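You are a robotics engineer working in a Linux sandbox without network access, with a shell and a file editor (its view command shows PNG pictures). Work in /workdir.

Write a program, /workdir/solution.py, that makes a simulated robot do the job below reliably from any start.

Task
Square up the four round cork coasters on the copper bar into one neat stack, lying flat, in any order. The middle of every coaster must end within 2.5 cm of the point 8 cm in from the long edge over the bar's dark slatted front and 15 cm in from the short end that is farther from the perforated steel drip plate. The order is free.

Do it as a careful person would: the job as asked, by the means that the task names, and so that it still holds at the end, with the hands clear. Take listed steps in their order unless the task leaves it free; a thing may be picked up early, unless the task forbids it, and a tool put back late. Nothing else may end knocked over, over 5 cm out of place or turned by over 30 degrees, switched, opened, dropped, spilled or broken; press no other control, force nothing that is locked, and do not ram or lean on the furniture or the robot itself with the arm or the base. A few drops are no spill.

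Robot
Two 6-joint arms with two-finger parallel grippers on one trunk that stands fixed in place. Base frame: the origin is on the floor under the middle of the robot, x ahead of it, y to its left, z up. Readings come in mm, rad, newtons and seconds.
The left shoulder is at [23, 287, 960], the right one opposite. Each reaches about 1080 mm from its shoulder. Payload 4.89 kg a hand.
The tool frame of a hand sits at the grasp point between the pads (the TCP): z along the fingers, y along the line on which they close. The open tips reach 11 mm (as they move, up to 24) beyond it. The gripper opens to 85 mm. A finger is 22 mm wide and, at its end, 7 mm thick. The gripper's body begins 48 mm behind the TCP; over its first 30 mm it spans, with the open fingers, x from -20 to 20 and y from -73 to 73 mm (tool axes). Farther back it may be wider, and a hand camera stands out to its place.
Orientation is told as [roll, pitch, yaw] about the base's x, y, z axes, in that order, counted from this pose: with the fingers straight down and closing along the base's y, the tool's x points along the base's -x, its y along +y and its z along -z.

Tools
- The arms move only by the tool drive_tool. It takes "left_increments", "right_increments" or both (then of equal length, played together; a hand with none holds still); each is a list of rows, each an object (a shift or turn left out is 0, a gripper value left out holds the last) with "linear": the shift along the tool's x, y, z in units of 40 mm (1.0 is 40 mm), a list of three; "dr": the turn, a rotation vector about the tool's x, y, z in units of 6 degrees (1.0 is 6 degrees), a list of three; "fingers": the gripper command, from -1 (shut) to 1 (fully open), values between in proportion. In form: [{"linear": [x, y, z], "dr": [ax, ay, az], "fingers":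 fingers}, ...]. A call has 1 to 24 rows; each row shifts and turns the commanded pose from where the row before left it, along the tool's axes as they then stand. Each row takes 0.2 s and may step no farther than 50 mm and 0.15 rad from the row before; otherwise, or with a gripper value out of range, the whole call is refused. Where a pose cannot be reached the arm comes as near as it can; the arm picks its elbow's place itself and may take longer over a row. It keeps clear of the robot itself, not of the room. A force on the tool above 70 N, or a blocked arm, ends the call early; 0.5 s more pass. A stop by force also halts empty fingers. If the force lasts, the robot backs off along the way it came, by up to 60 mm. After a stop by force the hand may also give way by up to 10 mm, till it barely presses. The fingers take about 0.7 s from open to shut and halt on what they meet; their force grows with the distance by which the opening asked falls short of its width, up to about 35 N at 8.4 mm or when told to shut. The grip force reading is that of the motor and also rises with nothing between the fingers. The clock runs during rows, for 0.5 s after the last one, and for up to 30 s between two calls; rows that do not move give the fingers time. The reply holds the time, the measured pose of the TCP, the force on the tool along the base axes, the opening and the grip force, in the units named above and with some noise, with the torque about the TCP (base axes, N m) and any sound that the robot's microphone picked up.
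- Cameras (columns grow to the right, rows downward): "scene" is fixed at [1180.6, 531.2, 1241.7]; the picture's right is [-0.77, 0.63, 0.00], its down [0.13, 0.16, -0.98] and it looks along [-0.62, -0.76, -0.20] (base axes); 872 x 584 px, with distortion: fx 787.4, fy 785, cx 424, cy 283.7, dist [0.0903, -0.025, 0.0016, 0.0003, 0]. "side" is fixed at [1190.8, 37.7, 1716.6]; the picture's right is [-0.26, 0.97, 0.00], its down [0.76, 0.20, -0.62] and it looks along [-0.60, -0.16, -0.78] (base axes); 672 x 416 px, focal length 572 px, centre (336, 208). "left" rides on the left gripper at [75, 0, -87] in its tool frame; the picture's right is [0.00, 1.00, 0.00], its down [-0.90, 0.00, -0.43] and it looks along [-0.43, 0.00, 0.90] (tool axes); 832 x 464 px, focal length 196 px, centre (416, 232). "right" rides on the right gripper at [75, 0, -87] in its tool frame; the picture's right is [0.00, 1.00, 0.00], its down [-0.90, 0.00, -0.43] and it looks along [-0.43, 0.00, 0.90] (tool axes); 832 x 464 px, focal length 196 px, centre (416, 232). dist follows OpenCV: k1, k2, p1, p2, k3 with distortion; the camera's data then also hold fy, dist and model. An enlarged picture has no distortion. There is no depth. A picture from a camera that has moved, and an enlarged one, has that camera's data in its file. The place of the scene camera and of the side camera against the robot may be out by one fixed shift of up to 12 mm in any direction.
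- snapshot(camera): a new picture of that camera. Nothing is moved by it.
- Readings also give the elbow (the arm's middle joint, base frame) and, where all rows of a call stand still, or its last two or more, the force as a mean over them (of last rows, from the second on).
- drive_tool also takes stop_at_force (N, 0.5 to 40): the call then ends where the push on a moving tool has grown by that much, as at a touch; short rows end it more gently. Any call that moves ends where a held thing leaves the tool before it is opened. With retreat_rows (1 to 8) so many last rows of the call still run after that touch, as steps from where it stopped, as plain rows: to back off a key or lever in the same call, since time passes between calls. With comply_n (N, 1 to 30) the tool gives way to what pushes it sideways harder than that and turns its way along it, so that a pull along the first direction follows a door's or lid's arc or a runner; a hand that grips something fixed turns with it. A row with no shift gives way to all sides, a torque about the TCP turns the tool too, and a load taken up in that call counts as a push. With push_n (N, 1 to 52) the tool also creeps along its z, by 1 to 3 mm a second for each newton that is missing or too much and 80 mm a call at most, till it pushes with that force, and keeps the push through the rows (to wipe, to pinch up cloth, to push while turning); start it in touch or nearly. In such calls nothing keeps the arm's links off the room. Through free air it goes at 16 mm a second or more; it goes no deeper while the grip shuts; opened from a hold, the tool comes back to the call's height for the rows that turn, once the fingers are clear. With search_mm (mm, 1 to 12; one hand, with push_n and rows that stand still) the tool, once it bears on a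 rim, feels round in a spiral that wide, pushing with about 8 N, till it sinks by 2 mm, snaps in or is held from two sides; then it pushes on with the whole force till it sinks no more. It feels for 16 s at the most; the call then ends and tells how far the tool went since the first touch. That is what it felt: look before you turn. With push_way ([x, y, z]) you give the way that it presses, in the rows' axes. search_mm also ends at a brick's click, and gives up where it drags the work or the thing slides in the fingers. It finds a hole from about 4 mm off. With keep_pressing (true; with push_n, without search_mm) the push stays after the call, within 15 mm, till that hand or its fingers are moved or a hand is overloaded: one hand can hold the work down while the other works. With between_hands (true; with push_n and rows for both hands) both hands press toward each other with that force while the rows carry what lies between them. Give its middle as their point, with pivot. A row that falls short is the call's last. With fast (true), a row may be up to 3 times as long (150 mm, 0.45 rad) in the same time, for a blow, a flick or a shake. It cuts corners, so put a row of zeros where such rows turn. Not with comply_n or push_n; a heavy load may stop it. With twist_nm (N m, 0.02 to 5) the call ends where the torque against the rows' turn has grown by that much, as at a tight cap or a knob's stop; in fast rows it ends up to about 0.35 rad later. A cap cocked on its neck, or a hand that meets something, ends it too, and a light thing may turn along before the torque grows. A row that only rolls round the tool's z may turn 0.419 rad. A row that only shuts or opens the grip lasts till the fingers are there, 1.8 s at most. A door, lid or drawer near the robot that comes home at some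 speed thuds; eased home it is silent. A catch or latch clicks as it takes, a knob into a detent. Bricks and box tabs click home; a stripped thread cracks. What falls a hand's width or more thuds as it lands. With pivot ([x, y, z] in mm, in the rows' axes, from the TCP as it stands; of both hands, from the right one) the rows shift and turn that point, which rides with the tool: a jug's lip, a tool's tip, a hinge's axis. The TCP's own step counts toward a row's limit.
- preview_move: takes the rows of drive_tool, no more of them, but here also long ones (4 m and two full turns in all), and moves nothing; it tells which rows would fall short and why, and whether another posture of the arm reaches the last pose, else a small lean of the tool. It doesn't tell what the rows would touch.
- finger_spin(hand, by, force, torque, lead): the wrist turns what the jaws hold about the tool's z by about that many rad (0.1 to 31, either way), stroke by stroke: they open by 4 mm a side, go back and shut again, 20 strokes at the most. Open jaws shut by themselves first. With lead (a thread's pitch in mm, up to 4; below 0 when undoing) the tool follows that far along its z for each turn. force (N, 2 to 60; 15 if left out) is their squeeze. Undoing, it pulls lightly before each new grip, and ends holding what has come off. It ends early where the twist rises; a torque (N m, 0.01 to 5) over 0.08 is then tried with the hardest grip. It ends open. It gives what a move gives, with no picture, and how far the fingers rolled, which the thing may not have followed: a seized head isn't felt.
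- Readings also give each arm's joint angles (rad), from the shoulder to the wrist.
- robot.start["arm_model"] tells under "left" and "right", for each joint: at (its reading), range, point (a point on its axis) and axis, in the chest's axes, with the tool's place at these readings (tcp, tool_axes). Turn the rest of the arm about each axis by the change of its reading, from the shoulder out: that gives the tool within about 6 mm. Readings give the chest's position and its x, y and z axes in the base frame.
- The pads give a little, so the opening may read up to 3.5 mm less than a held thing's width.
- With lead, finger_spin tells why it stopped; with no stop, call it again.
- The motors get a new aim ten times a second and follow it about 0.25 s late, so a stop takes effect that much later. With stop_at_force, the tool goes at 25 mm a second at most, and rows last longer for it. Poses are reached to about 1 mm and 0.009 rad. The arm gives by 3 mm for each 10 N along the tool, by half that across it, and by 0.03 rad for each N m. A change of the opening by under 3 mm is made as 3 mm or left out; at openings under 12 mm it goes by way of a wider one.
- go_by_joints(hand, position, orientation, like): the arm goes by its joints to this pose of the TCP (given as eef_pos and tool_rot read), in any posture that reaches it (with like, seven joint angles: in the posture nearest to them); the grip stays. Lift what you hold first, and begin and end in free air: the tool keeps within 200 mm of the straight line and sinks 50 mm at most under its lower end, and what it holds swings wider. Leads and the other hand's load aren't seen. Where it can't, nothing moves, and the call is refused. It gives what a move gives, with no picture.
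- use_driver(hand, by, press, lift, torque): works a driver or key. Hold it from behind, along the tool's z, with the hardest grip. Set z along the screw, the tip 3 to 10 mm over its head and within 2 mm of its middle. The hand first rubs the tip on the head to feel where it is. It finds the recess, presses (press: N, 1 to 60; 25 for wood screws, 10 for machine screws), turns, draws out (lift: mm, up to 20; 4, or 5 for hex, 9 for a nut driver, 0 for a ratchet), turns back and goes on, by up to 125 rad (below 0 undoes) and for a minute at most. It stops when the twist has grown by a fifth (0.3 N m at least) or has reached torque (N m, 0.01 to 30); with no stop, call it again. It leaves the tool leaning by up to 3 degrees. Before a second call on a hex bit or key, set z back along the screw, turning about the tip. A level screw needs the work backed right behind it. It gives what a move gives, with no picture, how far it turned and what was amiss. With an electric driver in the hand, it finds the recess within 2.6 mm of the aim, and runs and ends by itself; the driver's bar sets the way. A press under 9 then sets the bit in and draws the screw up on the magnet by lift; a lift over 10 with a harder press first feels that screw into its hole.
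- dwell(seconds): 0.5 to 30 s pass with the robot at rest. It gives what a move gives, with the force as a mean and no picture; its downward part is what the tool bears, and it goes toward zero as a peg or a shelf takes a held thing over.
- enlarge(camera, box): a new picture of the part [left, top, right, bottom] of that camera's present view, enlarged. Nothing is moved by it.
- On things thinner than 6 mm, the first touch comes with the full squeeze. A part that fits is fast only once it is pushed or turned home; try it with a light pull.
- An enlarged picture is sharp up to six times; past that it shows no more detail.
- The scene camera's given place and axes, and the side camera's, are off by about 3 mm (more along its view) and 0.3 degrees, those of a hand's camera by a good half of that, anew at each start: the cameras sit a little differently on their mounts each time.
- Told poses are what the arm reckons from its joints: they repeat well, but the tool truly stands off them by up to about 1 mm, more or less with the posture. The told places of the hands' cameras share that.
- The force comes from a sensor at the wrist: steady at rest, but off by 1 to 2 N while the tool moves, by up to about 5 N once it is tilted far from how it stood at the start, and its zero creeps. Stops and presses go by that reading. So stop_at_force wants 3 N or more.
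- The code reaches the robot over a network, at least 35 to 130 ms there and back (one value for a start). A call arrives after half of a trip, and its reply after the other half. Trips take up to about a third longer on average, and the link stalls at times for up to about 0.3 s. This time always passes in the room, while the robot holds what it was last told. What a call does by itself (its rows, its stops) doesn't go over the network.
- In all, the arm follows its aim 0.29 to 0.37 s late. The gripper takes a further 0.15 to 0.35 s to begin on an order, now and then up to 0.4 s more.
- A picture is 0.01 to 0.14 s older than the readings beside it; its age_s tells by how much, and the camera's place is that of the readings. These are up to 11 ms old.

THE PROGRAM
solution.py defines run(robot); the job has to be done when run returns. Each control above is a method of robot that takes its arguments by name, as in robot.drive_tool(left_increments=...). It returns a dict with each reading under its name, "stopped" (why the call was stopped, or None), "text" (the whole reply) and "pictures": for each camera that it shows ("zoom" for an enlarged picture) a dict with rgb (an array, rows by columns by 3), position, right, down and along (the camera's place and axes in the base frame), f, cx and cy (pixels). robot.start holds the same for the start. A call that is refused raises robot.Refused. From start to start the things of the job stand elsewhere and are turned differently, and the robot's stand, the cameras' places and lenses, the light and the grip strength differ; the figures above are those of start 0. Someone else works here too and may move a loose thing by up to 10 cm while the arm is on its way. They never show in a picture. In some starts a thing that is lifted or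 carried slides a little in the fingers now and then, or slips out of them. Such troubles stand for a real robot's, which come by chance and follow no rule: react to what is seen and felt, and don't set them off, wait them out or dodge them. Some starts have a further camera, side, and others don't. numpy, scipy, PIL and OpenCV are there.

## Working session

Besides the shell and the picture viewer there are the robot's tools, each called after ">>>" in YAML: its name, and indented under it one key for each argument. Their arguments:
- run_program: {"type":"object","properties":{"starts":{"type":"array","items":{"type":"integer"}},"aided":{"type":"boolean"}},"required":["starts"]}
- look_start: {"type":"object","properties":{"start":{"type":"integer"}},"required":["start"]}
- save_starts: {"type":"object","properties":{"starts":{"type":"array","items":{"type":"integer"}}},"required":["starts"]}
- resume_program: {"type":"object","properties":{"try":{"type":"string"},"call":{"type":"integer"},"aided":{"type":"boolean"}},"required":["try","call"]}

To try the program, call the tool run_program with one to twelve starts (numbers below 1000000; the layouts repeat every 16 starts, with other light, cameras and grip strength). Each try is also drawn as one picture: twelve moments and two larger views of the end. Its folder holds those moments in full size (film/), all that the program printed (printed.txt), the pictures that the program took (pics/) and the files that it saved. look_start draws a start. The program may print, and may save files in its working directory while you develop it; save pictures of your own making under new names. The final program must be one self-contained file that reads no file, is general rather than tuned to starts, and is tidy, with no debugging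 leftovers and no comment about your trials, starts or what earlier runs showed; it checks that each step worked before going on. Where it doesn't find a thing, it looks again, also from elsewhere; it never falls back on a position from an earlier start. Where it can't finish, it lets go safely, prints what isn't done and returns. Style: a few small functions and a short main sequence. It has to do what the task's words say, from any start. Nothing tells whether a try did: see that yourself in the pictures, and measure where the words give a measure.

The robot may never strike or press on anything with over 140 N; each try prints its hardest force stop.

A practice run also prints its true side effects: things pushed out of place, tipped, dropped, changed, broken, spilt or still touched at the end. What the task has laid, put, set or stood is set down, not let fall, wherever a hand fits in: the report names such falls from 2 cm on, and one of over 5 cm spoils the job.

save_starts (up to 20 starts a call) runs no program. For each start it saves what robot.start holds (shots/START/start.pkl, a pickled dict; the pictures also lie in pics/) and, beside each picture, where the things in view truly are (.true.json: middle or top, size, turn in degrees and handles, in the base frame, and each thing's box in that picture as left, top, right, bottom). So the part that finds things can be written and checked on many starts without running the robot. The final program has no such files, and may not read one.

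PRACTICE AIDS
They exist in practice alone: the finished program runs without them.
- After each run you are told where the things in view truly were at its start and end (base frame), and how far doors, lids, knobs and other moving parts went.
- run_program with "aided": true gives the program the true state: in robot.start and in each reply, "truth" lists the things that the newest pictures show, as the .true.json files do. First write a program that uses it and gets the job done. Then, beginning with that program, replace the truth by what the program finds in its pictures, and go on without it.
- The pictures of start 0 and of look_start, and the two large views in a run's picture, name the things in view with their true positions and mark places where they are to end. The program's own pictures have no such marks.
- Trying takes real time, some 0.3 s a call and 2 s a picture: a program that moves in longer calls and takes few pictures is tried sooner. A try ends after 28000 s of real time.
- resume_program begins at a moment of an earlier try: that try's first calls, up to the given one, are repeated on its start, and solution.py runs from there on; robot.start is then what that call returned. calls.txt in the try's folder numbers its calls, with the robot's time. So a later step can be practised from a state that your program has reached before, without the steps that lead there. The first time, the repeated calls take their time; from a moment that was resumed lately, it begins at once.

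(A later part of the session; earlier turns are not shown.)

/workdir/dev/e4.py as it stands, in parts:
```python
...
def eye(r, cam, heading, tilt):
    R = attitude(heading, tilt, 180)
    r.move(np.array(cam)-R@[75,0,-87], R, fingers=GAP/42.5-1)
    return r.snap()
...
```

View /tmp/m.png

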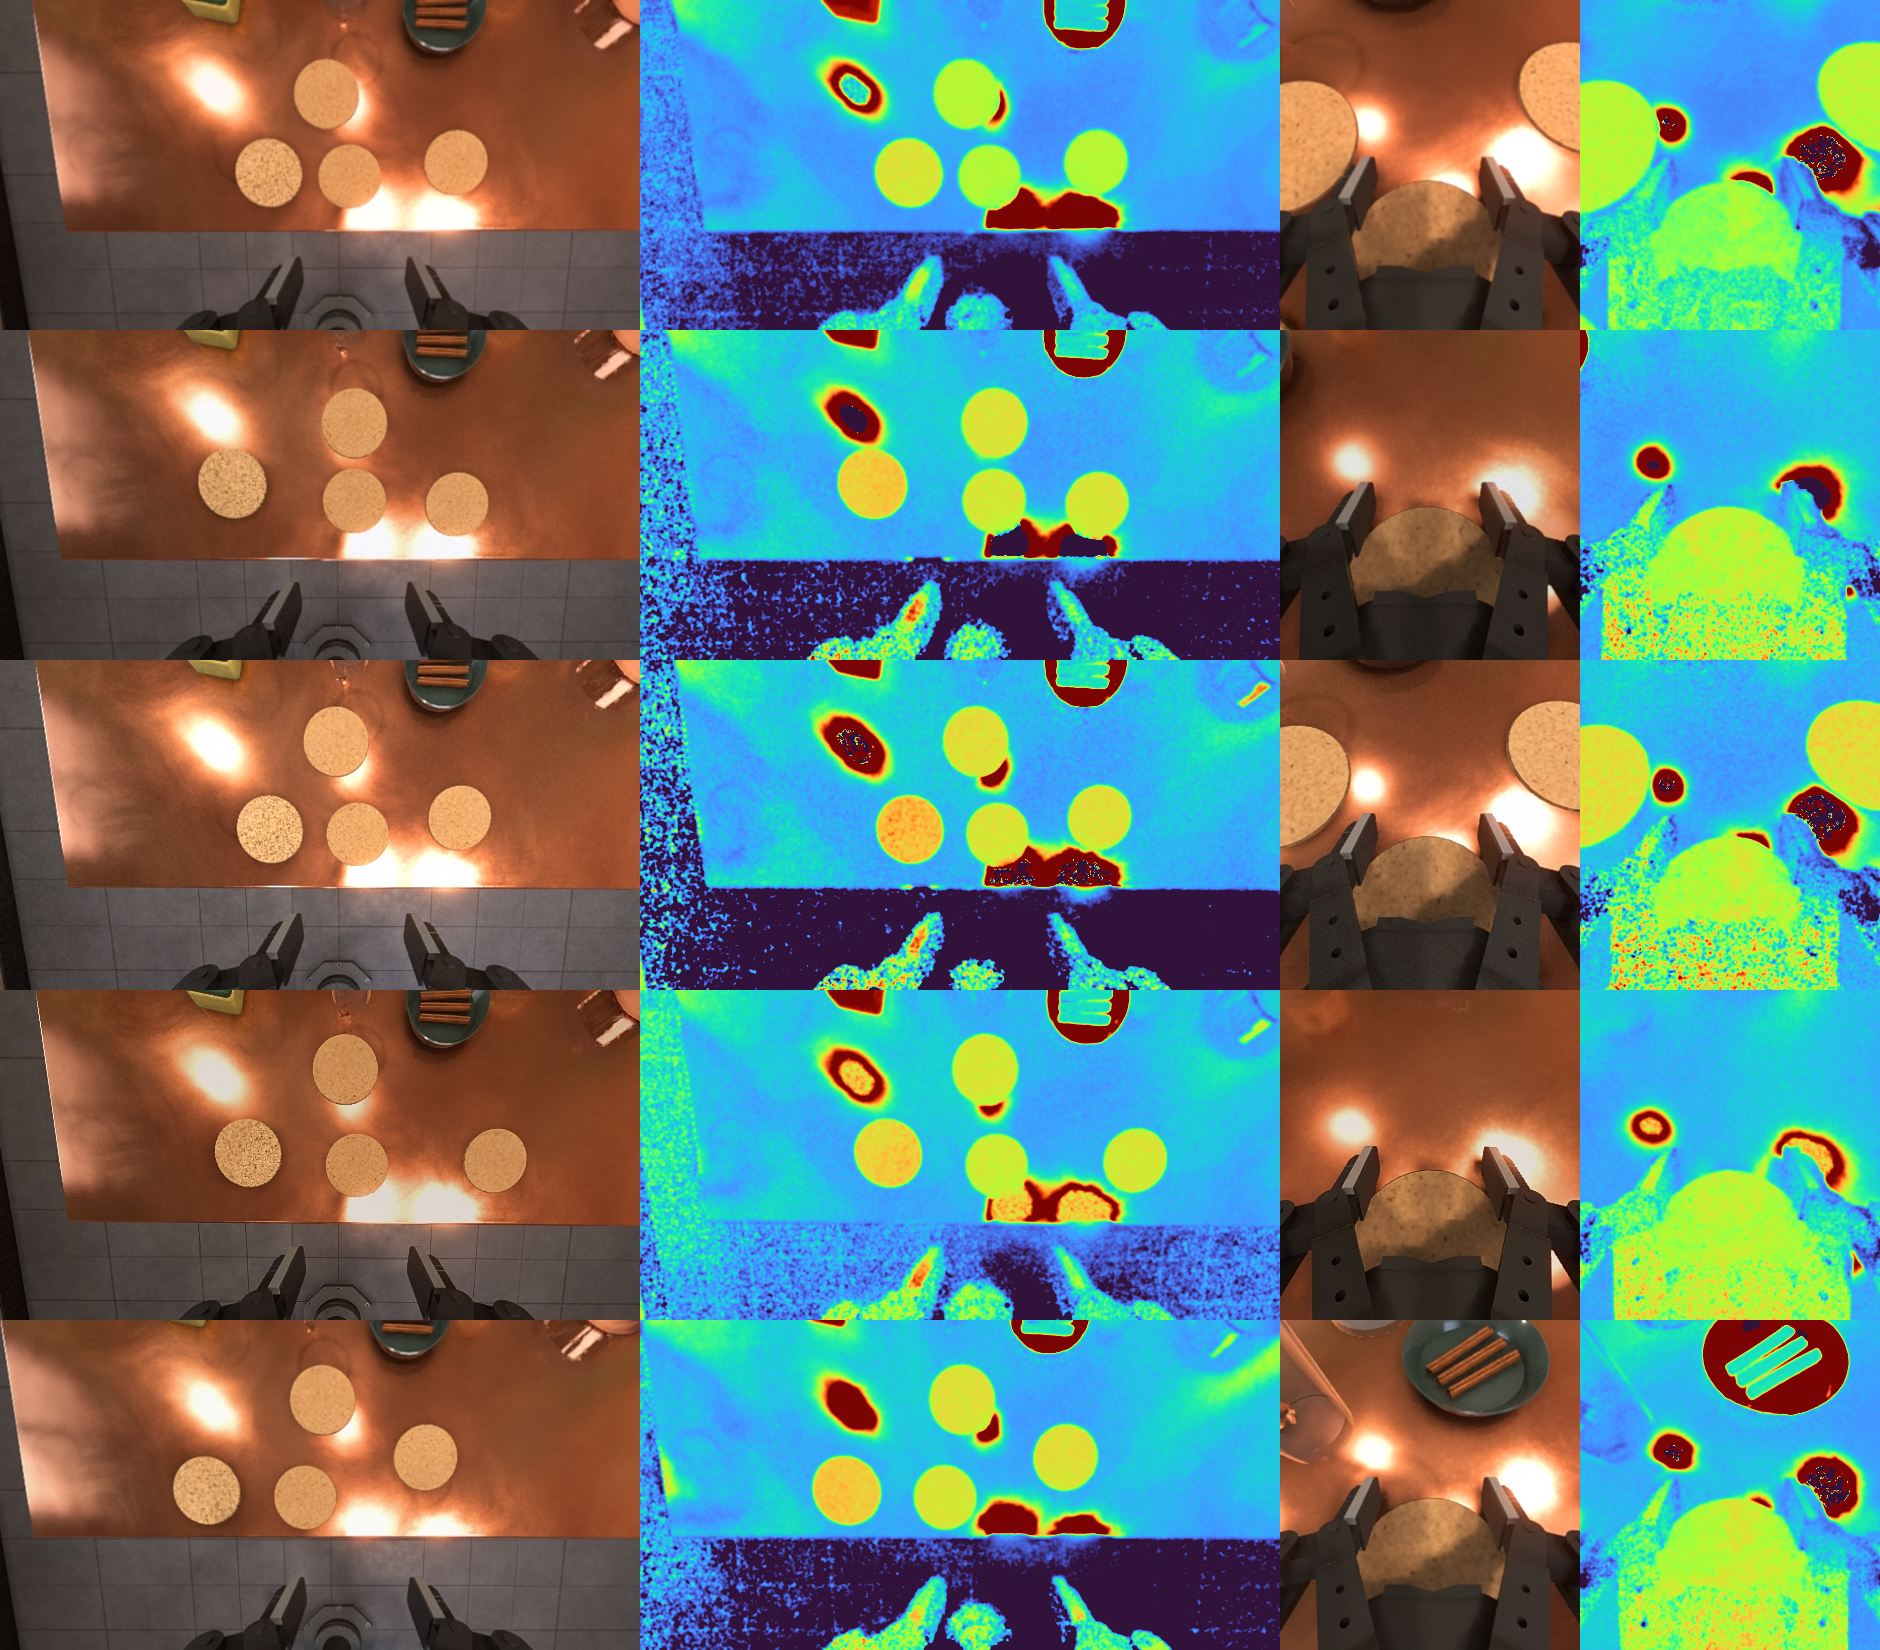

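```bash
cd /workdir/dev; cat > p_head.py <<'E'
"""Stack the four cork coasters near the end of the copper bar.

The coasters are wider than the gripper opens. So the first is slid to the front edge as the foot of
the stack. Each other one is slid part way over that edge, pinched by its faces, laid on the stack
and pushed flush. At last the stack is pushed to its place between two upright fingers, which also
squares it. Lengths are in mm, angles in degrees, places in the base frame.
"""
from collections import namedtuple

import cv2
import numpy as np
from scipy.spatial.transform import Rotation

COUNT, RADIUS, THICKNESS = 4, 48.0, 5.3   # the coasters
GOAL = (80.0, 150.0)                      # in from the front edge, in from the short end

UP = np.array([0.0, 0.0, 1.0])

Disc = namedtuple("Disc", "centre radius arc bulge")


class Unfinished(Exception):
    """The job cannot be carried on."""


def unit(v):
    return v / max(np.linalg.norm(v), 1e-9)


def gap(a, b):
    return float(np.linalg.norm(a - b))


def bearing(v):
    return float(np.degrees(np.arctan2(v[1], v[0])))


def left_of(v):
    return np.array([-v[1], v[0]])


E
cat > p_see.py <<'E'
# ---------------------------------------------------------------- seeing

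class Bar:
    """The bar's top. Seen from the slatted front the drip plate lies to the right, so the short end
    farther from it is the left one: depth counts from the front edge, length from that end."""

    def __init__(self, corner, inward, z):
        self.corner, self.inward, self.along, self.z = corner, inward, -left_of(inward), z

    def place(self, depth, length):
        return self.corner + depth * self.inward + length * self.along

    def depth(self, xy):
        return (xy - self.corner) @ self.inward

    def length(self, xy):
        return (xy - self.corner) @ self.along


def opened(mask, radius):
    kernel = cv2.getStructuringElement(cv2.MORPH_ELLIPSE, (2 * radius + 1,) * 2)
    return cv2.morphologyEx(mask.astype(np.uint8), cv2.MORPH_OPEN, kernel)


class View:
    """A hand camera's picture, redrawn as a map of the level z with one pixel to the millimetre."""

    def __init__(self, picture, z):
        self.eye, self.z = np.array(picture["position"], float), z
        self.origin = self.eye[:2] - (200, 700)
        f, cx, cy = picture["f"], picture["cx"], picture["cy"]
        lens = np.array([[f, 0, cx - 0.5], [0, f, cy - 0.5], [0, 0, 1]])
        axes = np.array([picture["right"], picture["down"], picture["along"]])
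        plane = np.column_stack([(1, 0, 0), (0, 1, 0), np.append(self.origin, z) - self.eye])
        rgb = cv2.warpPerspective(picture["rgb"].astype(np.float32), lens @ axes @ plane, (700, 1400),
                                  flags=cv2.INTER_LINEAR | cv2.WARP_INVERSE_MAP)
        self.sort_colours(cv2.GaussianBlur(rgb, (0, 0), 1.0))
        self.trace_rims()

    def sort_colours(self, rgb):
        """Cork is yellower than copper in any light; glare is brighter than both."""
        r, g, b = rgb.transpose(2, 0, 1)
        hue = np.degrees(np.arctan2(np.sqrt(3) * (g - b), 2 * r - g - b))
        warm = (r - b > 0.36 * r) & (r > 40) & (hue > 5) & (hue < 50)
        if not warm.any():
            raise Unfinished("the bar is not in view")
        tone = np.percentile(hue[warm], 35)
        light = np.median(r[warm & (hue < tone + 3)])
        self.cork = opened(warm & (hue > tone + 6) & (hue < tone + 20), 10)
        self.top = opened((warm & (r > 0.4 * light)) | (r > 1.15 * light), 2)
        self.clutter = opened((g > r) & (r < light), 2)

    def trace_rims(self):
        """Points on the outlines of the cork, with their outward normals."""
        self.outlines = [c[:, 0].astype(float) for c in
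                         cv2.findContours(self.cork, cv2.RETR_EXTERNAL, cv2.CHAIN_APPROX_NONE)[0]]
        points = np.vstack([np.empty((0, 2))] + self.outlines)
        ahead = np.vstack([np.empty((0, 2))] + [np.roll(c, -5, 0) - np.roll(c, 5, 0) for c in self.outlines])
        self.normals = ahead[:, ::-1] * (-1, 1) / np.maximum(np.linalg.norm(ahead, axis=1), 1)[:, None]
        self.rim = points + self.origin

    def level_by_size(self):
        """The level at which the round cork patches have a coaster's size, or None."""
        circles = [(cv2.contourArea(c), cv2.minEnclosingCircle(c)[1])
                   for c in (c.astype(np.float32) for c in self.outlines)]
        radii = [np.sqrt(area / np.pi) for area, r in circles if r > 25 and area > 0.85 * np.pi * r * r]
        if not radii:
            return None
        return self.eye[2] - (self.eye[2] - self.z) * RADIUS / np.median(radii) - THICKNESS / 2

    def fit(self, centre, low=0.0, high=THICKNESS, radius=RADIUS):
        """The disc near centre that reaches from low to high above the bar, or None.

        Its outline is the upper rim on the side away from the camera and the lower on the near side.
        arc is the share of the outline that was found, bulge how far the cork sticks out of it."""
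        sight = self.rim - self.eye[:2]
        height = np.where((sight * self.normals).sum(1) > 0, high, low)
        rim = self.rim - sight * (height / (self.eye[2] - self.z))[:, None]
        for band in (14, 10, 7, 5, 3, 3):
            span = np.linalg.norm(rim - centre, axis=1)
            rays = (rim - centre) / np.maximum(span, 1)[:, None]
            outward = (rays * self.normals).sum(1)
            on = (np.abs(span - radius) < band) & (outward > 0.94)
            if on.sum() < 30:
                return None
            arc = len(set(np.arctan2(rays[on, 1], rays[on, 0]) // (np.pi / 36))) / 72
            model = np.column_stack([rays[on], np.full(on.sum(), float(arc > 0.7))])
            step = np.linalg.lstsq(model, span[on] - radius, rcond=None)[0]
            centre, radius = centre + step[:2], radius + step[2]
        bulge = np.percentile(span[(span < radius + 40) & (outward > 0.8)], 93) - radius
        return Disc(centre, radius, arc, bulge)

    def filled(self, centre):
        """The share of a coaster's face at centre that looks like cork."""
        face = np.zeros_like(self.cork)
        cv2.circle(face, [int(v) for v in centre - self.origin], int(0.85 * RADIUS), 1, -1)
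        return self.cork[face > 0].sum() / max(face.sum(), 1)

    def discs(self):
        """All coasters and stacks in view: each piece of outline votes for a middle."""
        votes = np.zeros(self.cork.shape, np.float32)
        cells = np.round(self.rim - RADIUS * self.normals - self.origin).astype(int)
        cells = np.clip(cells, 0, np.array(votes.shape[::-1]) - 1)
        np.add.at(votes, (cells[:, 1], cells[:, 0]), 1)
        votes = cv2.GaussianBlur(votes, (0, 0), 4)
        found = []
        for _ in range(3 * COUNT):
            peak = cv2.minMaxLoc(votes)[3]
            cv2.circle(votes, peak, 20, 0, -1)
            disc = self.fit(peak + self.origin)
            if (disc and disc.arc > 0.4 and abs(disc.radius - RADIUS) < 7 and self.filled(disc.centre) > 0.8
                    and all(gap(disc.centre, other.centre) > 20 for other in found)):
                found.append(disc)
        return found

    def bar(self):
        """The bar's front edge and left end, from the outline of its top, or None."""
        count, labels, stats, _ = cv2.connectedComponentsWithStats(self.top)
        if count < 2:
            return None
        top = labels == 1 + stats[1:, cv2.CC_STAT_AREA].argmax()
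        rows = np.flatnonzero(top.sum(1) > 100)
        edge = np.column_stack([top[rows].argmax(1), rows]) + self.origin - (0.5, 0)
        if len(edge) < 300:
            return None
        slope = np.median((edge[150:, 0] - edge[:-150, 0]) / (edge[150:, 1] - edge[:-150, 1]))
        inward = unit(np.array([1.0, -slope]))
        depths = edge @ inward
        front = np.median(depths)
        columns = np.flatnonzero(top.any(0))
        end = np.column_stack([columns, len(top) - 0.5 - top[::-1, columns].argmax(0)]) + self.origin
        lengths = end[np.abs(end @ inward - front - 90) < 75] @ left_of(inward)
        if len(lengths) < 100 or max(np.median(np.abs(v - np.median(v))) for v in (depths, lengths)) > 3:
            return None
        return Bar(front * inward + np.median(lengths) * left_of(inward), inward, self.z)

    def room(self, xy):
        """How far it is from xy to the nearest thing that is neither copper nor cork."""
        things = np.argwhere(self.clutter)[::5, ::-1] + self.origin
        return np.linalg.norm(things - xy, axis=1).min(initial=100.0)


E
cat > tv.py <<'E'
import pickle,glob,time,sys
exec(open('p_head.py').read()+open('p_see.py').read())
np.set_printoptions(precision=1,suppress=True,linewidth=200)
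for s in range(1,13):
    out=f's{s}'
    for n in (1,2,3,4):
        d=pickle.load(open(f'../runs/006_start{s}/snap0{n}_right.pkl','rb')); p=d['pic']
        T=np.array([t['centre'][:2] for t in d['truth'] if 'coaster' in t['name']])
        g=[t['centre'] for t in pickle.load(open(f'../runs/006_start{s}/snap04_right.pkl','rb'))['truth'] if t['name']=='spoon glass']
        if n==1:
            v=View(p,p['position'][2]-300); out+=f' z={v.level_by_size():.0f}'
            corner=np.array(g[0][:2])+(-330,450) if g else np.zeros(2)
        t0=time.time(); v=View(p,945)
        if n<4:
            D=v.discs(); b=v.bar()
            e=[np.linalg.norm(T-x.centre,axis=1).min() for x in D]
            out+=f' | n{len(D)} e{max(e):.1f} r{min(x.radius for x in D):.1f}-{max(x.radius for x in D):.1f} a{min(x.arc for x in D):.2f} b{max(x.bulge for x in D):.1f} '+(f'{b.corner-corner}' if b else 'nobar')
        else:
            c=T[np.linalg.norm(T-(p['position'][:2]+np.array([-.8,.6])*40),axis=1).argmin()]
            x=v.fit(c+(4,-3)); out+=' | '+(f'{x.centre-c} a{x.arc:.2f} f{v.filled(x.centre):.2f}' if x else 'none')
    print(out)
print(time.time()-t0)
E
python3 tv.py
```

```text
s1 z=947 | n4 e1.8 r45.8-49.4 a1.00 b1.0 [-9.5 -3.6] | n5 e549.9 r46.5-50.2 a0.40 b15.6 [ 0.7 -3.8] | n4 e4.2 r46.8-49.6 a1.00 b1.5 [-4.5 -2. ] | [-2.6  2.5] a0.36 f0.51
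s2 z=946 | n4 e5.0 r46.7-49.6 a1.00 b1.1 [0.3 2. ] | n4 e4.1 r46.8-50.1 a1.00 b1.0 [1.2 0.3] | n4 e6.4 r46.4-49.7 a1.00 b1.4 [-0.9 -2.1] | [-1.8  0.3] a0.43 f0.52
s3 z=951 | n4 e8.3 r46.4-49.5 a0.94 b3.3 [-5.7  6.3] | n4 e6.0 r46.8-50.4 a0.92 b4.7 [2.  5.9] | n4 e7.1 r46.7-50.0 a1.00 b1.5 [0.1 3.4] | [0.5 1.7] a0.44 f0.52
s4 z=945 | n4 e3.9 r46.3-49.4 a1.00 b1.0 [0.  0.1] | n4 e2.8 r46.5-49.9 a1.00 b0.8 [ 3.6 -1.1] | n4 e4.7 r46.5-49.5 a0.99 b1.3 [-0.2 -1.2] | [-0.8  0.3] a0.40 f0.50
s5 z=943 | n4 e3.3 r46.6-49.1 a0.93 b1.8 [-3.1 -3.6] | n4 e4.0 r46.4-49.6 a0.92 b6.5 [-0.2 -4.5] | n4 e3.6 r46.2-49.0 a1.00 b1.3 [-5.4 -5.1] | [-3.2  2.9] a0.36 f0.49
s6 z=948 | n5 e384.3 r46.2-49.6 a0.42 b9.5 [-13.3   0.7] | n4 e2.4 r46.3-50.0 a1.00 b2.3 [ 4.5 -1.3] | n4 e2.3 r46.1-49.3 a1.00 b1.6 [2.5 0. ] | [-0.5  0.5] a0.33 f0.48
s7 z=944 | n4 e2.3 r46.0-49.2 a1.00 b1.4 [-8.9  1.3] | n4 e1.2 r46.0-49.5 a1.00 b0.9 [ 2.1 -0.7] | n4 e1.2 r45.3-49.4 a0.92 b2.3 [-3.5 -0.4] | [-3.3  1.6] a0.40 f0.53
s8 z=943 | n4 e4.1 r46.1-48.8 a0.99 b1.5 [-9.6  3.1] | n4 e3.8 r46.1-49.5 a0.99 b1.2 [-1.5  1.7] | n4 e4.6 r45.8-48.9 a1.00 b1.7 [-8.4  0.9] | [6.4 3.9] a0.19 f0.24
s9 z=946 | n4 e3.8 r46.5-49.0 a0.99 b1.7 [-10.7  -3.1] | n4 e3.0 r46.6-49.6 a1.00 b0.9 [-1.1 -3.2] | n4 e6.4 r46.5-49.2 a1.00 b1.4 [-6.4 -3.2] | [-3.5  1.5] a0.42 f0.50
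s10 z=943 | n4 e2.7 r46.5-49.6 a1.00 b1.2 [-2.9 -3.6] | n4 e2.4 r46.6-50.0 a1.00 b1.1 [ 0.6 -2.6] | n4 e2.5 r46.3-49.5 a1.00 b1.6 [-5.4 -4.9] | [-2.4  1.4] a0.36 f0.54
s11 z=941 | n4 e3.5 r46.1-49.1 a1.00 b1.0 nobar | n4 e3.6 r46.4-49.7 a1.00 b1.0 [-0.6 -2.4] | n4 e5.0 r46.0-49.3 a0.99 b1.4 [-5.6 -2.6] | [-4.2  2.5] a0.38 f0.53
s12 z=946 | n4 e2.3 r46.2-49.1 a1.00 b1.1 [-9.4 -5.3] | n4 e0.9 r46.2-49.4 a0.93 b2.3 [-0.7 -6. ] | n4 e3.3 r45.9-49.3 a1.00 b1.1 [-2.1 -3.4] | [-1.9  2.5] a0.40 f0.46
0.05108833312988281
```

```bash
cd /workdir; ls -la . dev runs; cat dev/p_head.py dev/p_see.py
```

```text
.:
total 32
drwxr-xr-x  7 agent agent 4096 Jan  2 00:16 .
drwxr-xr-x 22 root  root  4096 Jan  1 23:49 ..
drwxr-xr-x  2 agent agent 4096 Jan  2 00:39 dev
drwxr-xr-x  2 agent agent 4096 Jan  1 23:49 pics
drwxr-xr-x 18 agent agent 4096 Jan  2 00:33 runs
drwxr-xr-x 18 agent agent 4096 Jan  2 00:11 shots
-rw-r--r--  1 agent agent 4010 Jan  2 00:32 solution.py
drwxr-xr-x  3 agent agent 4096 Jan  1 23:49 start0

dev:
total 56
drwxr-xr-x 2 agent agent 4096 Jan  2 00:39 .
drwxr-xr-x 7 agent agent 4096 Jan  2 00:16 ..
-rw-r--r-- 1 agent agent 1353 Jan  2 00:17 e1.py
-rw-r--r-- 1 agent agent 2105 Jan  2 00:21 e2.py
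-rw-r--r-- 1 agent agent 3061 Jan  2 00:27 e3.py
-rw-r--r-- 1 agent agent 1153 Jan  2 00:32 e4.py
-rw-r--r-- 1 agent agent 1628 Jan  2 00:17 kin.py
-rw-r--r-- 1 agent agent 2451 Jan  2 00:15 lib0.py
-rw-r--r-- 1 agent agent 2857 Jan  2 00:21 lib1.py
-rw-r--r-- 1 agent agent  471 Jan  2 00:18 mont.py
-rw-r--r-- 1 agent agent 1102 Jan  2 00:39 p_head.py
-rw-r--r-- 1 agent agent 7378 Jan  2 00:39 p_see.py
-rw-r--r-- 1 agent agent 1309 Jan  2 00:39 tv.py

runs:
total 72
drwxr-xr-x 18 agent agent 4096 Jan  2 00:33 .
drwxr-xr-x  7 agent agent 4096 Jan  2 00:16 ..
drwxr-xr-x  4 agent agent 4096 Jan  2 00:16 002_start0
drwxr-xr-x  4 agent agent 4096 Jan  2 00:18 003_start0
drwxr-xr-x  4 agent agent 4096 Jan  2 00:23 004_start0
drwxr-xr-x  4 agent agent 4096 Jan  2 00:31 005_start0
drwxr-xr-x  4 agent agent 4096 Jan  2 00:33 006_start1
drwxr-xr-x  4 agent agent 4096 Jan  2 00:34 006_start10
drwxr-xr-x  4 agent agent 4096 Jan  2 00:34 006_start11
drwxr-xr-x  4 agent agent 4096 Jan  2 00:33 006_start12
drwxr-xr-x  4 agent agent 4096 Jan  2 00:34 006_start2
drwxr-xr-x  4 agent agent 4096 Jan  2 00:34 006_start3
drwxr-xr-x  4 agent agent 4096 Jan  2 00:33 006_start4
drwxr-xr-x  4 agent agent 4096 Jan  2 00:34 006_start5
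drwxr-xr-x  4 agent agent 4096 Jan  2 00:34 006_start6
drwxr-xr-x  4 agent agent 4096 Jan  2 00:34 006_start7
drwxr-xr-x  4 agent agent 4096 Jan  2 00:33 006_start8
drwxr-xr-x  4 agent agent 4096 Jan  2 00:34 006_start9
"""Stack the four cork coasters near the end of the copper bar.

The coasters are wider than the gripper opens. So the first is slid to the front edge as the foot of
the stack. Each other one is slid part way over that edge, pinched by its faces, laid on the stack
and pushed flush. At last the stack is pushed to its place between two upright fingers, which also
squares it. Lengths are in mm, angles in degrees, places in the base frame.
"""
from collections import namedtuple

import cv2
import numpy as np
from scipy.spatial.transform import Rotation

COUNT, RADIUS, THICKNESS = 4, 48.0, 5.3   # the coasters
GOAL = (80.0, 150.0)                      # in from the front edge, in from the short end

UP = np.array([0.0, 0.0, 1.0])

Disc = namedtuple("Disc", "centre radius arc bulge")


class Unfinished(Exception):
    """The job cannot be carried on."""


def unit(v):
    return v / max(np.linalg.norm(v), 1e-9)


def gap(a, b):
    return float(np.linalg.norm(a - b))


def bearing(v):
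    return float(np.degrees(np.arctan2(v[1], v[0])))


def left_of(v):
    return np.array([-v[1], v[0]])


# ---------------------------------------------------------------- seeing

class Bar:
    """The bar's top. Seen from the slatted front the drip plate lies to the right, so the short end
    farther from it is the left one: depth counts from the front edge, length from that end."""

    def __init__(self, corner, inward, z):
        self.corner, self.inward, self.along, self.z = corner, inward, -left_of(inward), z

    def place(self, depth, length):
        return self.corner + depth * self.inward + length * self.along

    def depth(self, xy):
        return (xy - self.corner) @ self.inward

    def length(self, xy):
        return (xy - self.corner) @ self.along


def opened(mask, radius):
    kernel = cv2.getStructuringElement(cv2.MORPH_ELLIPSE, (2 * radius + 1,) * 2)
    return cv2.morphologyEx(mask.astype(np.uint8), cv2.MORPH_OPEN, kernel)


class View:
    """A hand camera's picture, redrawn as a map of the level z with one pixel to the millimetre."""

    def __init__(self, picture, z):
        self.eye, self.z = np.array(picture["position"], float), z
        self.origin = self.eye[:2] - (200, 700)
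        f, cx, cy = picture["f"], picture["cx"], picture["cy"]
        lens = np.array([[f, 0, cx - 0.5], [0, f, cy - 0.5], [0, 0, 1]])
        axes = np.array([picture["right"], picture["down"], picture["along"]])
        plane = np.column_stack([(1, 0, 0), (0, 1, 0), np.append(self.origin, z) - self.eye])
        rgb = cv2.warpPerspective(picture["rgb"].astype(np.float32), lens @ axes @ plane, (700, 1400),
                                  flags=cv2.INTER_LINEAR | cv2.WARP_INVERSE_MAP)
        self.sort_colours(cv2.GaussianBlur(rgb, (0, 0), 1.0))
        self.trace_rims()

    def sort_colours(self, rgb):
        """Cork is yellower than copper in any light; glare is brighter than both."""
        r, g, b = rgb.transpose(2, 0, 1)
        hue = np.degrees(np.arctan2(np.sqrt(3) * (g - b), 2 * r - g - b))
        warm = (r - b > 0.36 * r) & (r > 40) & (hue > 5) & (hue < 50)
        if not warm.any():
            raise Unfinished("the bar is not in view")
        tone = np.percentile(hue[warm], 35)
        light = np.median(r[warm & (hue < tone + 3)])
        self.cork = opened(warm & (hue > tone + 6) & (hue < tone + 20), 10)
        self.top = opened((warm & (r > 0.4 * light)) | (r > 1.15 * light), 2)
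        self.clutter = opened((g > r) & (r < light), 2)

    def trace_rims(self):
        """Points on the outlines of the cork, with their outward normals."""
        self.outlines = [c[:, 0].astype(float) for c in
                         cv2.findContours(self.cork, cv2.RETR_EXTERNAL, cv2.CHAIN_APPROX_NONE)[0]]
        points = np.vstack([np.empty((0, 2))] + self.outlines)
        ahead = np.vstack([np.empty((0, 2))] + [np.roll(c, -5, 0) - np.roll(c, 5, 0) for c in self.outlines])
        self.normals = ahead[:, ::-1] * (-1, 1) / np.maximum(np.linalg.norm(ahead, axis=1), 1)[:, None]
        self.rim = points + self.origin

    def level_by_size(self):
        """The level at which the round cork patches have a coaster's size, or None."""
        circles = [(cv2.contourArea(c), cv2.minEnclosingCircle(c)[1])
                   for c in (c.astype(np.float32) for c in self.outlines)]
        radii = [np.sqrt(area / np.pi) for area, r in circles if r > 25 and area > 0.85 * np.pi * r * r]
        if not radii:
            return None
        return self.eye[2] - (self.eye[2] - self.z) * RADIUS / np.median(radii) - THICKNESS / 2

    def fit(self, centre, low=0.0, high=THICKNESS, radius=RADIUS):
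        """The disc near centre that reaches from low to high above the bar, or None.

        Its outline is the upper rim on the side away from the camera and the lower on the near side.
        arc is the share of the outline that was found, bulge how far the cork sticks out of it."""
        sight = self.rim - self.eye[:2]
        height = np.where((sight * self.normals).sum(1) > 0, high, low)
        rim = self.rim - sight * (height / (self.eye[2] - self.z))[:, None]
        for band in (14, 10, 7, 5, 3, 3):
            span = np.linalg.norm(rim - centre, axis=1)
            rays = (rim - centre) / np.maximum(span, 1)[:, None]
            outward = (rays * self.normals).sum(1)
            on = (np.abs(span - radius) < band) & (outward > 0.94)
            if on.sum() < 30:
                return None
            arc = len(set(np.arctan2(rays[on, 1], rays[on, 0]) // (np.pi / 36))) / 72
            model = np.column_stack([rays[on], np.full(on.sum(), float(arc > 0.7))])
            step = np.linalg.lstsq(model, span[on] - radius, rcond=None)[0]
            centre, radius = centre + step[:2], radius + step[2]
        bulge = np.percentile(span[(span < radius + 40) & (outward > 0.8)], 93) - radius
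        return Disc(centre, radius, arc, bulge)

    def filled(self, centre):
        """The share of a coaster's face at centre that looks like cork."""
        face = np.zeros_like(self.cork)
        cv2.circle(face, [int(v) for v in centre - self.origin], int(0.85 * RADIUS), 1, -1)
        return self.cork[face > 0].sum() / max(face.sum(), 1)

    def discs(self):
        """All coasters and stacks in view: each piece of outline votes for a middle."""
        votes = np.zeros(self.cork.shape, np.float32)
        cells = np.round(self.rim - RADIUS * self.normals - self.origin).astype(int)
        cells = np.clip(cells, 0, np.array(votes.shape[::-1]) - 1)
        np.add.at(votes, (cells[:, 1], cells[:, 0]), 1)
        votes = cv2.GaussianBlur(votes, (0, 0), 4)
        found = []
        for _ in range(3 * COUNT):
            peak = cv2.minMaxLoc(votes)[3]
            cv2.circle(votes, peak, 20, 0, -1)
            disc = self.fit(peak + self.origin)
            if (disc and disc.arc > 0.4 and abs(disc.radius - RADIUS) < 7 and self.filled(disc.centre) > 0.8
                    and all(gap(disc.centre, other.centre) > 20 for other in found)):
                found.append(disc)
        return found

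    def bar(self):
        """The bar's front edge and left end, from the outline of its top, or None."""
        count, labels, stats, _ = cv2.connectedComponentsWithStats(self.top)
        if count < 2:
            return None
        top = labels == 1 + stats[1:, cv2.CC_STAT_AREA].argmax()
        rows = np.flatnonzero(top.sum(1) > 100)
        edge = np.column_stack([top[rows].argmax(1), rows]) + self.origin - (0.5, 0)
        if len(edge) < 300:
            return None
        slope = np.median((edge[150:, 0] - edge[:-150, 0]) / (edge[150:, 1] - edge[:-150, 1]))
        inward = unit(np.array([1.0, -slope]))
        depths = edge @ inward
        front = np.median(depths)
        columns = np.flatnonzero(top.any(0))
        end = np.column_stack([columns, len(top) - 0.5 - top[::-1, columns].argmax(0)]) + self.origin
        lengths = end[np.abs(end @ inward - front - 90) < 75] @ left_of(inward)
        if len(lengths) < 100 or max(np.median(np.abs(v - np.median(v))) for v in (depths, lengths)) > 3:
            return None
        return Bar(front * inward + np.median(lengths) * left_of(inward), inward, self.z)

    def room(self, xy):
        """How far it is from xy to the nearest thing that is neither copper nor cork."""
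        things = np.argwhere(self.clutter)[::5, ::-1] + self.origin
        return np.linalg.norm(things - xy, axis=1).min(initial=100.0)
```

```bash
cd /workdir; cat dev/lib1.py; echo ------; cat dev/e3.py; echo ------; cat dev/e4.py; echo -----; cat dev/kin.py; echo ----; cat dev/tv.py; echo; cat dev/mont.py
```

```text
import pickle
import numpy as np
from scipy.spatial.transform import Rotation as Rot

DOWN = np.diag([-1.0, 1.0, -1.0])
def rz(d): return Rot.from_euler('z', d, degrees=True).as_matrix()
def ry(d): return Rot.from_euler('y', d, degrees=True).as_matrix()
def attitude(heading, tilt, roll):
    return rz(heading) @ ry(-tilt) @ rz(roll) @ DOWN

class Hand:
    n = 0
    def __init__(self, robot, name):
        self.robot, self.name, self.last = robot, name, robot.start
        self.p, self.R = self.measured()
    def measured(self):
        h = self.name
        return np.array(self.last[h+'_eef_pos'], float), Rot.from_euler('xyz', self.last[h+'_tool_rot']).as_matrix() @ DOWN
    def move(self, p1, R1=None, fingers=None, step=35.0, **kw):
        p1 = np.array(p1, float); p0, R0 = self.p, self.R
        R1 = R0 if R1 is None else R1
        rv = Rot.from_matrix(R0.T @ R1).as_rotvec()
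        n = int(max(1, np.ceil(np.linalg.norm(p1-p0)/step), np.ceil(np.linalg.norm(rv)/0.12)))
        rows = []
        for i in range(n):
            R = R0 @ Rot.from_rotvec(rv*i/n).as_matrix()
            rows.append({'linear': (R.T @ (p1-p0)/n/40).tolist(), 'dr': (np.degrees(rv)/n/6).tolist()})
            if fingers is not None: rows[-1]['fingers'] = fingers
        for i in range(0, len(rows), 24):
            self.last = self.robot.drive_tool(**{self.name+'_increments': rows[i:i+24]}, **kw)
            if self.last['stopped']: break
        self.p, self.R = p1, R1
        p, R = self.measured()
        if self.last['stopped']:
            u = (p1-p0)/np.linalg.norm(p1-p0); self.p = p0 + u*((p-p0)@u)
        elif 'out of reach' in self.last['text']:
            print(self.last['text'].splitlines()[-4:]); self.p, self.R = p, R
        self.show(p1)
        return self.last
    def shift(self, d, **kw): return self.move(self.p+np.array(d), **kw)
    def grip(self, f):
        self.last = self.robot.drive_tool(**{self.name+'_increments': [{'fingers': f}]})
        self.show()
    def show(self, aim=None):
        l = self.last; h = self.name
        print(f"t={l['t']:.1f}", h[0], None if aim is None else np.round(aim,1), 'at', l[h+'_eef_pos'], l[h+'_tool_rot'], 'F', l[h+'_ft_force'], 'w', l[h+'_grip_width'], l[h+'_gripper_force'], (l['stopped'] or '')[:18])
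    def snap(self, cam=None, box=None):
        cam = cam or self.name
        r = self.robot.snapshot(camera=cam) if box is None else self.robot.enlarge(camera=cam, box=box)
        Hand.n += 1
        tr = r['truth']; tr = tr['things'] if isinstance(tr, dict) else tr
        pickle.dump({'truth': tr, 'pic': dict(r['pictures'][cam if box is None else 'zoom'])}, open(f'snap{Hand.n:02d}_{cam}.pkl','wb'))
        cs = [t for t in tr if 'coaster' in t['name']]
        print('   truth', [(*t['centre'], t['tilt']) for t in cs])
        return [np.array(t['centre']) for t in cs]
------
GAP=66
def ext(w): return np.sqrt(57.2**2-(w/2-5.8)**2)-32.9
def slant(xy):
    return attitude(np.degrees(np.arctan2(xy[1]+420, xy[0]-60))-22, 40, 180)
def look(r, xy):
    R = slant(xy); h = R[:,2].copy(); h[2] = 0; h /= np.linalg.norm(h)
    r.move(np.array([*xy, 945+170]) - 115*h, R)
    return r.snap()
def near(cs, xy): return min(cs, key=lambda c: np.linalg.norm(c[:2]-xy))[:2]
def slide(r, xy, goal, tilt=45, roll=180):
    for _ in range(3):
        u = (goal-xy)/np.linalg.norm(goal-xy)
        R = attitude(np.degrees(np.arctan2(-u[1],-u[0])) if tilt else np.degrees(np.arctan2(u[1],u[0])), tilt, roll)
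        low = ext(GAP)*R[:,2] + 11*R[:,0]*np.sign(R[:2,0]@u)
        back = 35+3.8*np.tan(np.radians(tilt))
        at = lambda p, z: np.array([*(p-back*u), z])-low
        r.move(at(xy-8*u, 1010), R, fingers=GAP/42.5-1)
        r.move(at(xy-8*u, 957), R)
        r.move(at(xy-8*u, 940), R, step=2, stop_at_force=4)
        z = (r.measured()[0]+low)[2]; print('touch', z)
        c = near(r.snap(), xy)
        if np.linalg.norm(c-xy) < 10: break
        r.shift([0,0,40]); xy = c
    r.move(at(xy-8*u, z+1.3))
    r.move(at((xy+goal)/2, z+1.3), step=12); r.snap()
    r.move(at(goal, z+1.3), step=12); r.snap(); print('goal', goal)
    r.move(at(goal-6*u, z+2.5), step=5); r.shift([0,0,70])
def run(robot):
    l, r = Hand(robot,'left'), Hand(robot,'right')
    print(robot.preview_move(right_increments=[{'linear':[-20,0,0]},{'linear':[20,0,0]}]))
    print(robot.preview_move(right_increments=[{'linear':[-2,0,0]},{'linear':[2,0,0]}])['text'])
    r.move([560,-330,1150], attitude(0, 10, 90))
    l.move([600, 200, 1150], attitude(-30,10,90))
    slide(l, np.array([750.,18]), np.array([727.,150]))
    l.move([560, 330, 1100], attitude(0,45,90), fingers=-0.4)
    H = attitude(0,90,90)
    for k, xy in enumerate([[739,-172],[880,-160],[786,-310]]):
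        c = near(look(r, [760,-100]), xy)
        spot = np.array([698., min(30, c[1]+0.8*(c[0]-698))])
        slide(r, c, spot)
        cs = look(r, [720,90])
        c = near(cs, spot); s = near(cs, [727,150])
        l.move([600, 200, 980], H, fingers=-0.4)
        l.move([610, c[1], 948.5], H)
        l.move([680-8-24, c[1], 948.5], step=5, stop_at_force=6)
        l.grip(-1); r.snap()
        top = 951+5*k
        l.move([*l.p[:2], top+2.5+5], step=5); r.snap()
        l.shift([0,s[1]-c[1],0], step=15); r.snap()
        l.shift([0,0,-4], step=2); r.snap()
        l.grip(-0.6); r.snap()
        l.shift([-35,0,0], step=10); l.grip(-1)
        cs = r.snap()
        l.move([s[0]-49-24, s[1], top+2.5], step=5)
        r.snap()
        l.shift([-50,0,0])
        r.snap(box=[260,140,460,260])
        l.move([600, 200, 980], H)
    r.move([560,-330,1150], attitude(0, 10, 90))
    l.move([600, 200, 1100], attitude(0,45,45))
    l.move([620, 200, 1100], attitude(0,0,0))
    s = near(l.snap(), [727,150])
    slide(l, s, np.array([760.,150]), tilt=0, roll=0)
    l.move([620, 330, 1150])
    look(r, [760,150]); r.snap(box=[336,140,496,240]); r.snap('scene', box=[450,440,620,550])
------
GAP=66
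def ext(w): return np.sqrt(57.2**2-(w/2-5.8)**2)-32.9
def eye(r, cam, heading, tilt):
    R = attitude(heading, tilt, 180)
    r.move(np.array(cam)-R@[75,0,-87], R, fingers=GAP/42.5-1)
    return r.snap()
def near(cs, xy): return min(cs, key=lambda c: np.linalg.norm(c[:2]-xy))[:2]
def run(robot):
    l, r = Hand(robot,'left'), Hand(robot,'right')
    l.move([560,400,1200])
    r.move([560,-280,1170], attitude(0, 10, 90))
    cs = eye(r, [620,-120,1290], 0, 30)
    edge = min(c[0] for c in cs)-75
    cs = eye(r, [edge+20,-110,1255], 0, 20)
    eye(r, [edge-50,100,1230], 0, 40)
    xy = sorted(cs, key=lambda c: c[1])[int(robot.start['left_eef_pos'][0]*10)%3][:2]
    u = np.array([-0.8,0.6])
    R = attitude(np.degrees(np.arctan2(-u[1],-u[0])), 45, 180)
    low = ext(GAP)*R[:,2] - 11*R[:,0]
    at = lambda p, z: np.array([*(p-38.8*u), z])-low
    r.move([edge, xy[1], 1100], R)
    r.move(at(xy-8*u, 1010), R)
    r.move(at(xy-8*u, 957), R)
    r.move(at(xy-8*u, 940), R, step=2, stop_at_force=4)
    c = near(r.snap(), xy)
    print('RESULT touch', round((r.measured()[0]+low)[2],1), 'coaster', xy, 'moved', c-xy)
    r.shift([0,0,70])
-----
import pickle, numpy as np
from lib0 import *
from scipy.optimize import least_squares
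M = pickle.load(open('/workdir/shots/0/start.pkl','rb'))['arm_model']
J=[0,1,3,4,5,6]
def fk(h,q,pts=False):
    m=M[h]; R=np.eye(3); t=np.zeros(3); P=[]
    for j,v in zip(J,q):
        r=Rot.from_rotvec(np.array(m['axis'][j])*(v-m['at'][j])).as_matrix(); p=np.array(m['point'][j])
        P.append(R@p+t+[0,0,960])
        t=R@(p-r@p)+t; R=R@r
    out=R@np.array(m['tcp'])+t+[0,0,960], R@np.array(m['tool_axes']).T
    return out+(P,) if pts else out
def ik(h,p,R,q0):
    def f(q):
        a,b=fk(h,q); return np.r_[(a-p)/300, Rot.from_matrix(b@R.T).as_rotvec()]
    rg=np.array([M[h]['range'][j] for j in J])
    s=least_squares(f,np.clip(q0,rg[:,0]+1e-3,rg[:,1]-1e-3),bounds=(rg[:,0],rg[:,1]))
    return s.x, np.linalg.norm(s.fun)*300
if __name__=='__main__':
    np.set_printoptions(precision=2,suppress=True,linewidth=150)
    for tilt in (35,45):
      for x,y in [(690,-400),(690,0),(690,250),(780,250),(830,250),(900,-400),(995,-81),(1040,-60),(1000,100)]:
        az=np.degrees(np.arctan2(y+420,x-60))
        for dz in (0,150):
            R=attitude(az-25,tilt,180)
            q,e=ik('right',np.array([x,y,950.+dz])-24*R[:,2],R,np.array([np.radians(az)-.15,.6,1.2,2.3,1.6,-2.8]))
            print(tilt,x,y,dz,q,round(e,1),end=' | ')
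        print()
    for x,y in [(600,-350),(660,-350),(710,-350),(600,-100),(710,-100),(600,100),(710,100),(600,250),(560,400)]:
        R=attitude(0,90,90); q,e=ik('left',np.array([x,y,950.]),R,np.array([.56,.72,2.1,4.4,2.1,1.57])); print(x,y,q,round(e,1),np.round(fk('left',q,True)[2][3]))
----
import pickle,glob,time,sys
exec(open('p_head.py').read()+open('p_see.py').read())
np.set_printoptions(precision=1,suppress=True,linewidth=200)
for s in range(1,13):
    out=f's{s}'
    for n in (1,2,3,4):
        d=pickle.load(open(f'../runs/006_start{s}/snap0{n}_right.pkl','rb')); p=d['pic']
        T=np.array([t['centre'][:2] for t in d['truth'] if 'coaster' in t['name']])
        g=[t['centre'] for t in pickle.load(open(f'../runs/006_start{s}/snap04_right.pkl','rb'))['truth'] if t['name']=='spoon glass']
        if n==1:
            v=View(p,p['position'][2]-300); out+=f' z={v.level_by_size():.0f}'
            corner=np.array(g[0][:2])+(-330,450) if g else np.zeros(2)
        t0=time.time(); v=View(p,945)
        if n<4:
            D=v.discs(); b=v.bar()
            e=[np.linalg.norm(T-x.centre,axis=1).min() for x in D]
            out+=f' | n{len(D)} e{max(e):.1f} r{min(x.radius for x in D):.1f}-{max(x.radius for x in D):.1f} a{min(x.arc for x in D):.2f} b{max(x.bulge for x in D):.1f} '+(f'{b.corner-corner}' if b else 'nobar')
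        else:
            c=T[np.linalg.norm(T-(p['position'][:2]+np.array([-.8,.6])*40),axis=1).argmin()]
            x=v.fit(c+(4,-3)); out+=' | '+(f'{x.centre-c} a{x.arc:.2f} f{v.filled(x.centre):.2f}' if x else 'none')
    print(out)
print(time.time()-t0)

import sys
from PIL import Image
def mont(files,out,cols=2,W=832):
    ims=[Image.open(f).convert('RGB') for f in files]
    ims=[i.resize((W,int(i.height*W/i.width)),Image.LANCZOS) for i in ims]
    H=max(i.height for i in ims); rows=(len(ims)+cols-1)//cols
    m=Image.new('RGB',(W*cols,H*rows))
    for k,i in enumerate(ims): m.paste(i,((k%cols)*W,(k//cols)*H))
    m.save(out)
if __name__=='__main__': mont(sys.argv[4:],sys.argv[1],int(sys.argv[2]),int(sys.argv[3]))
```

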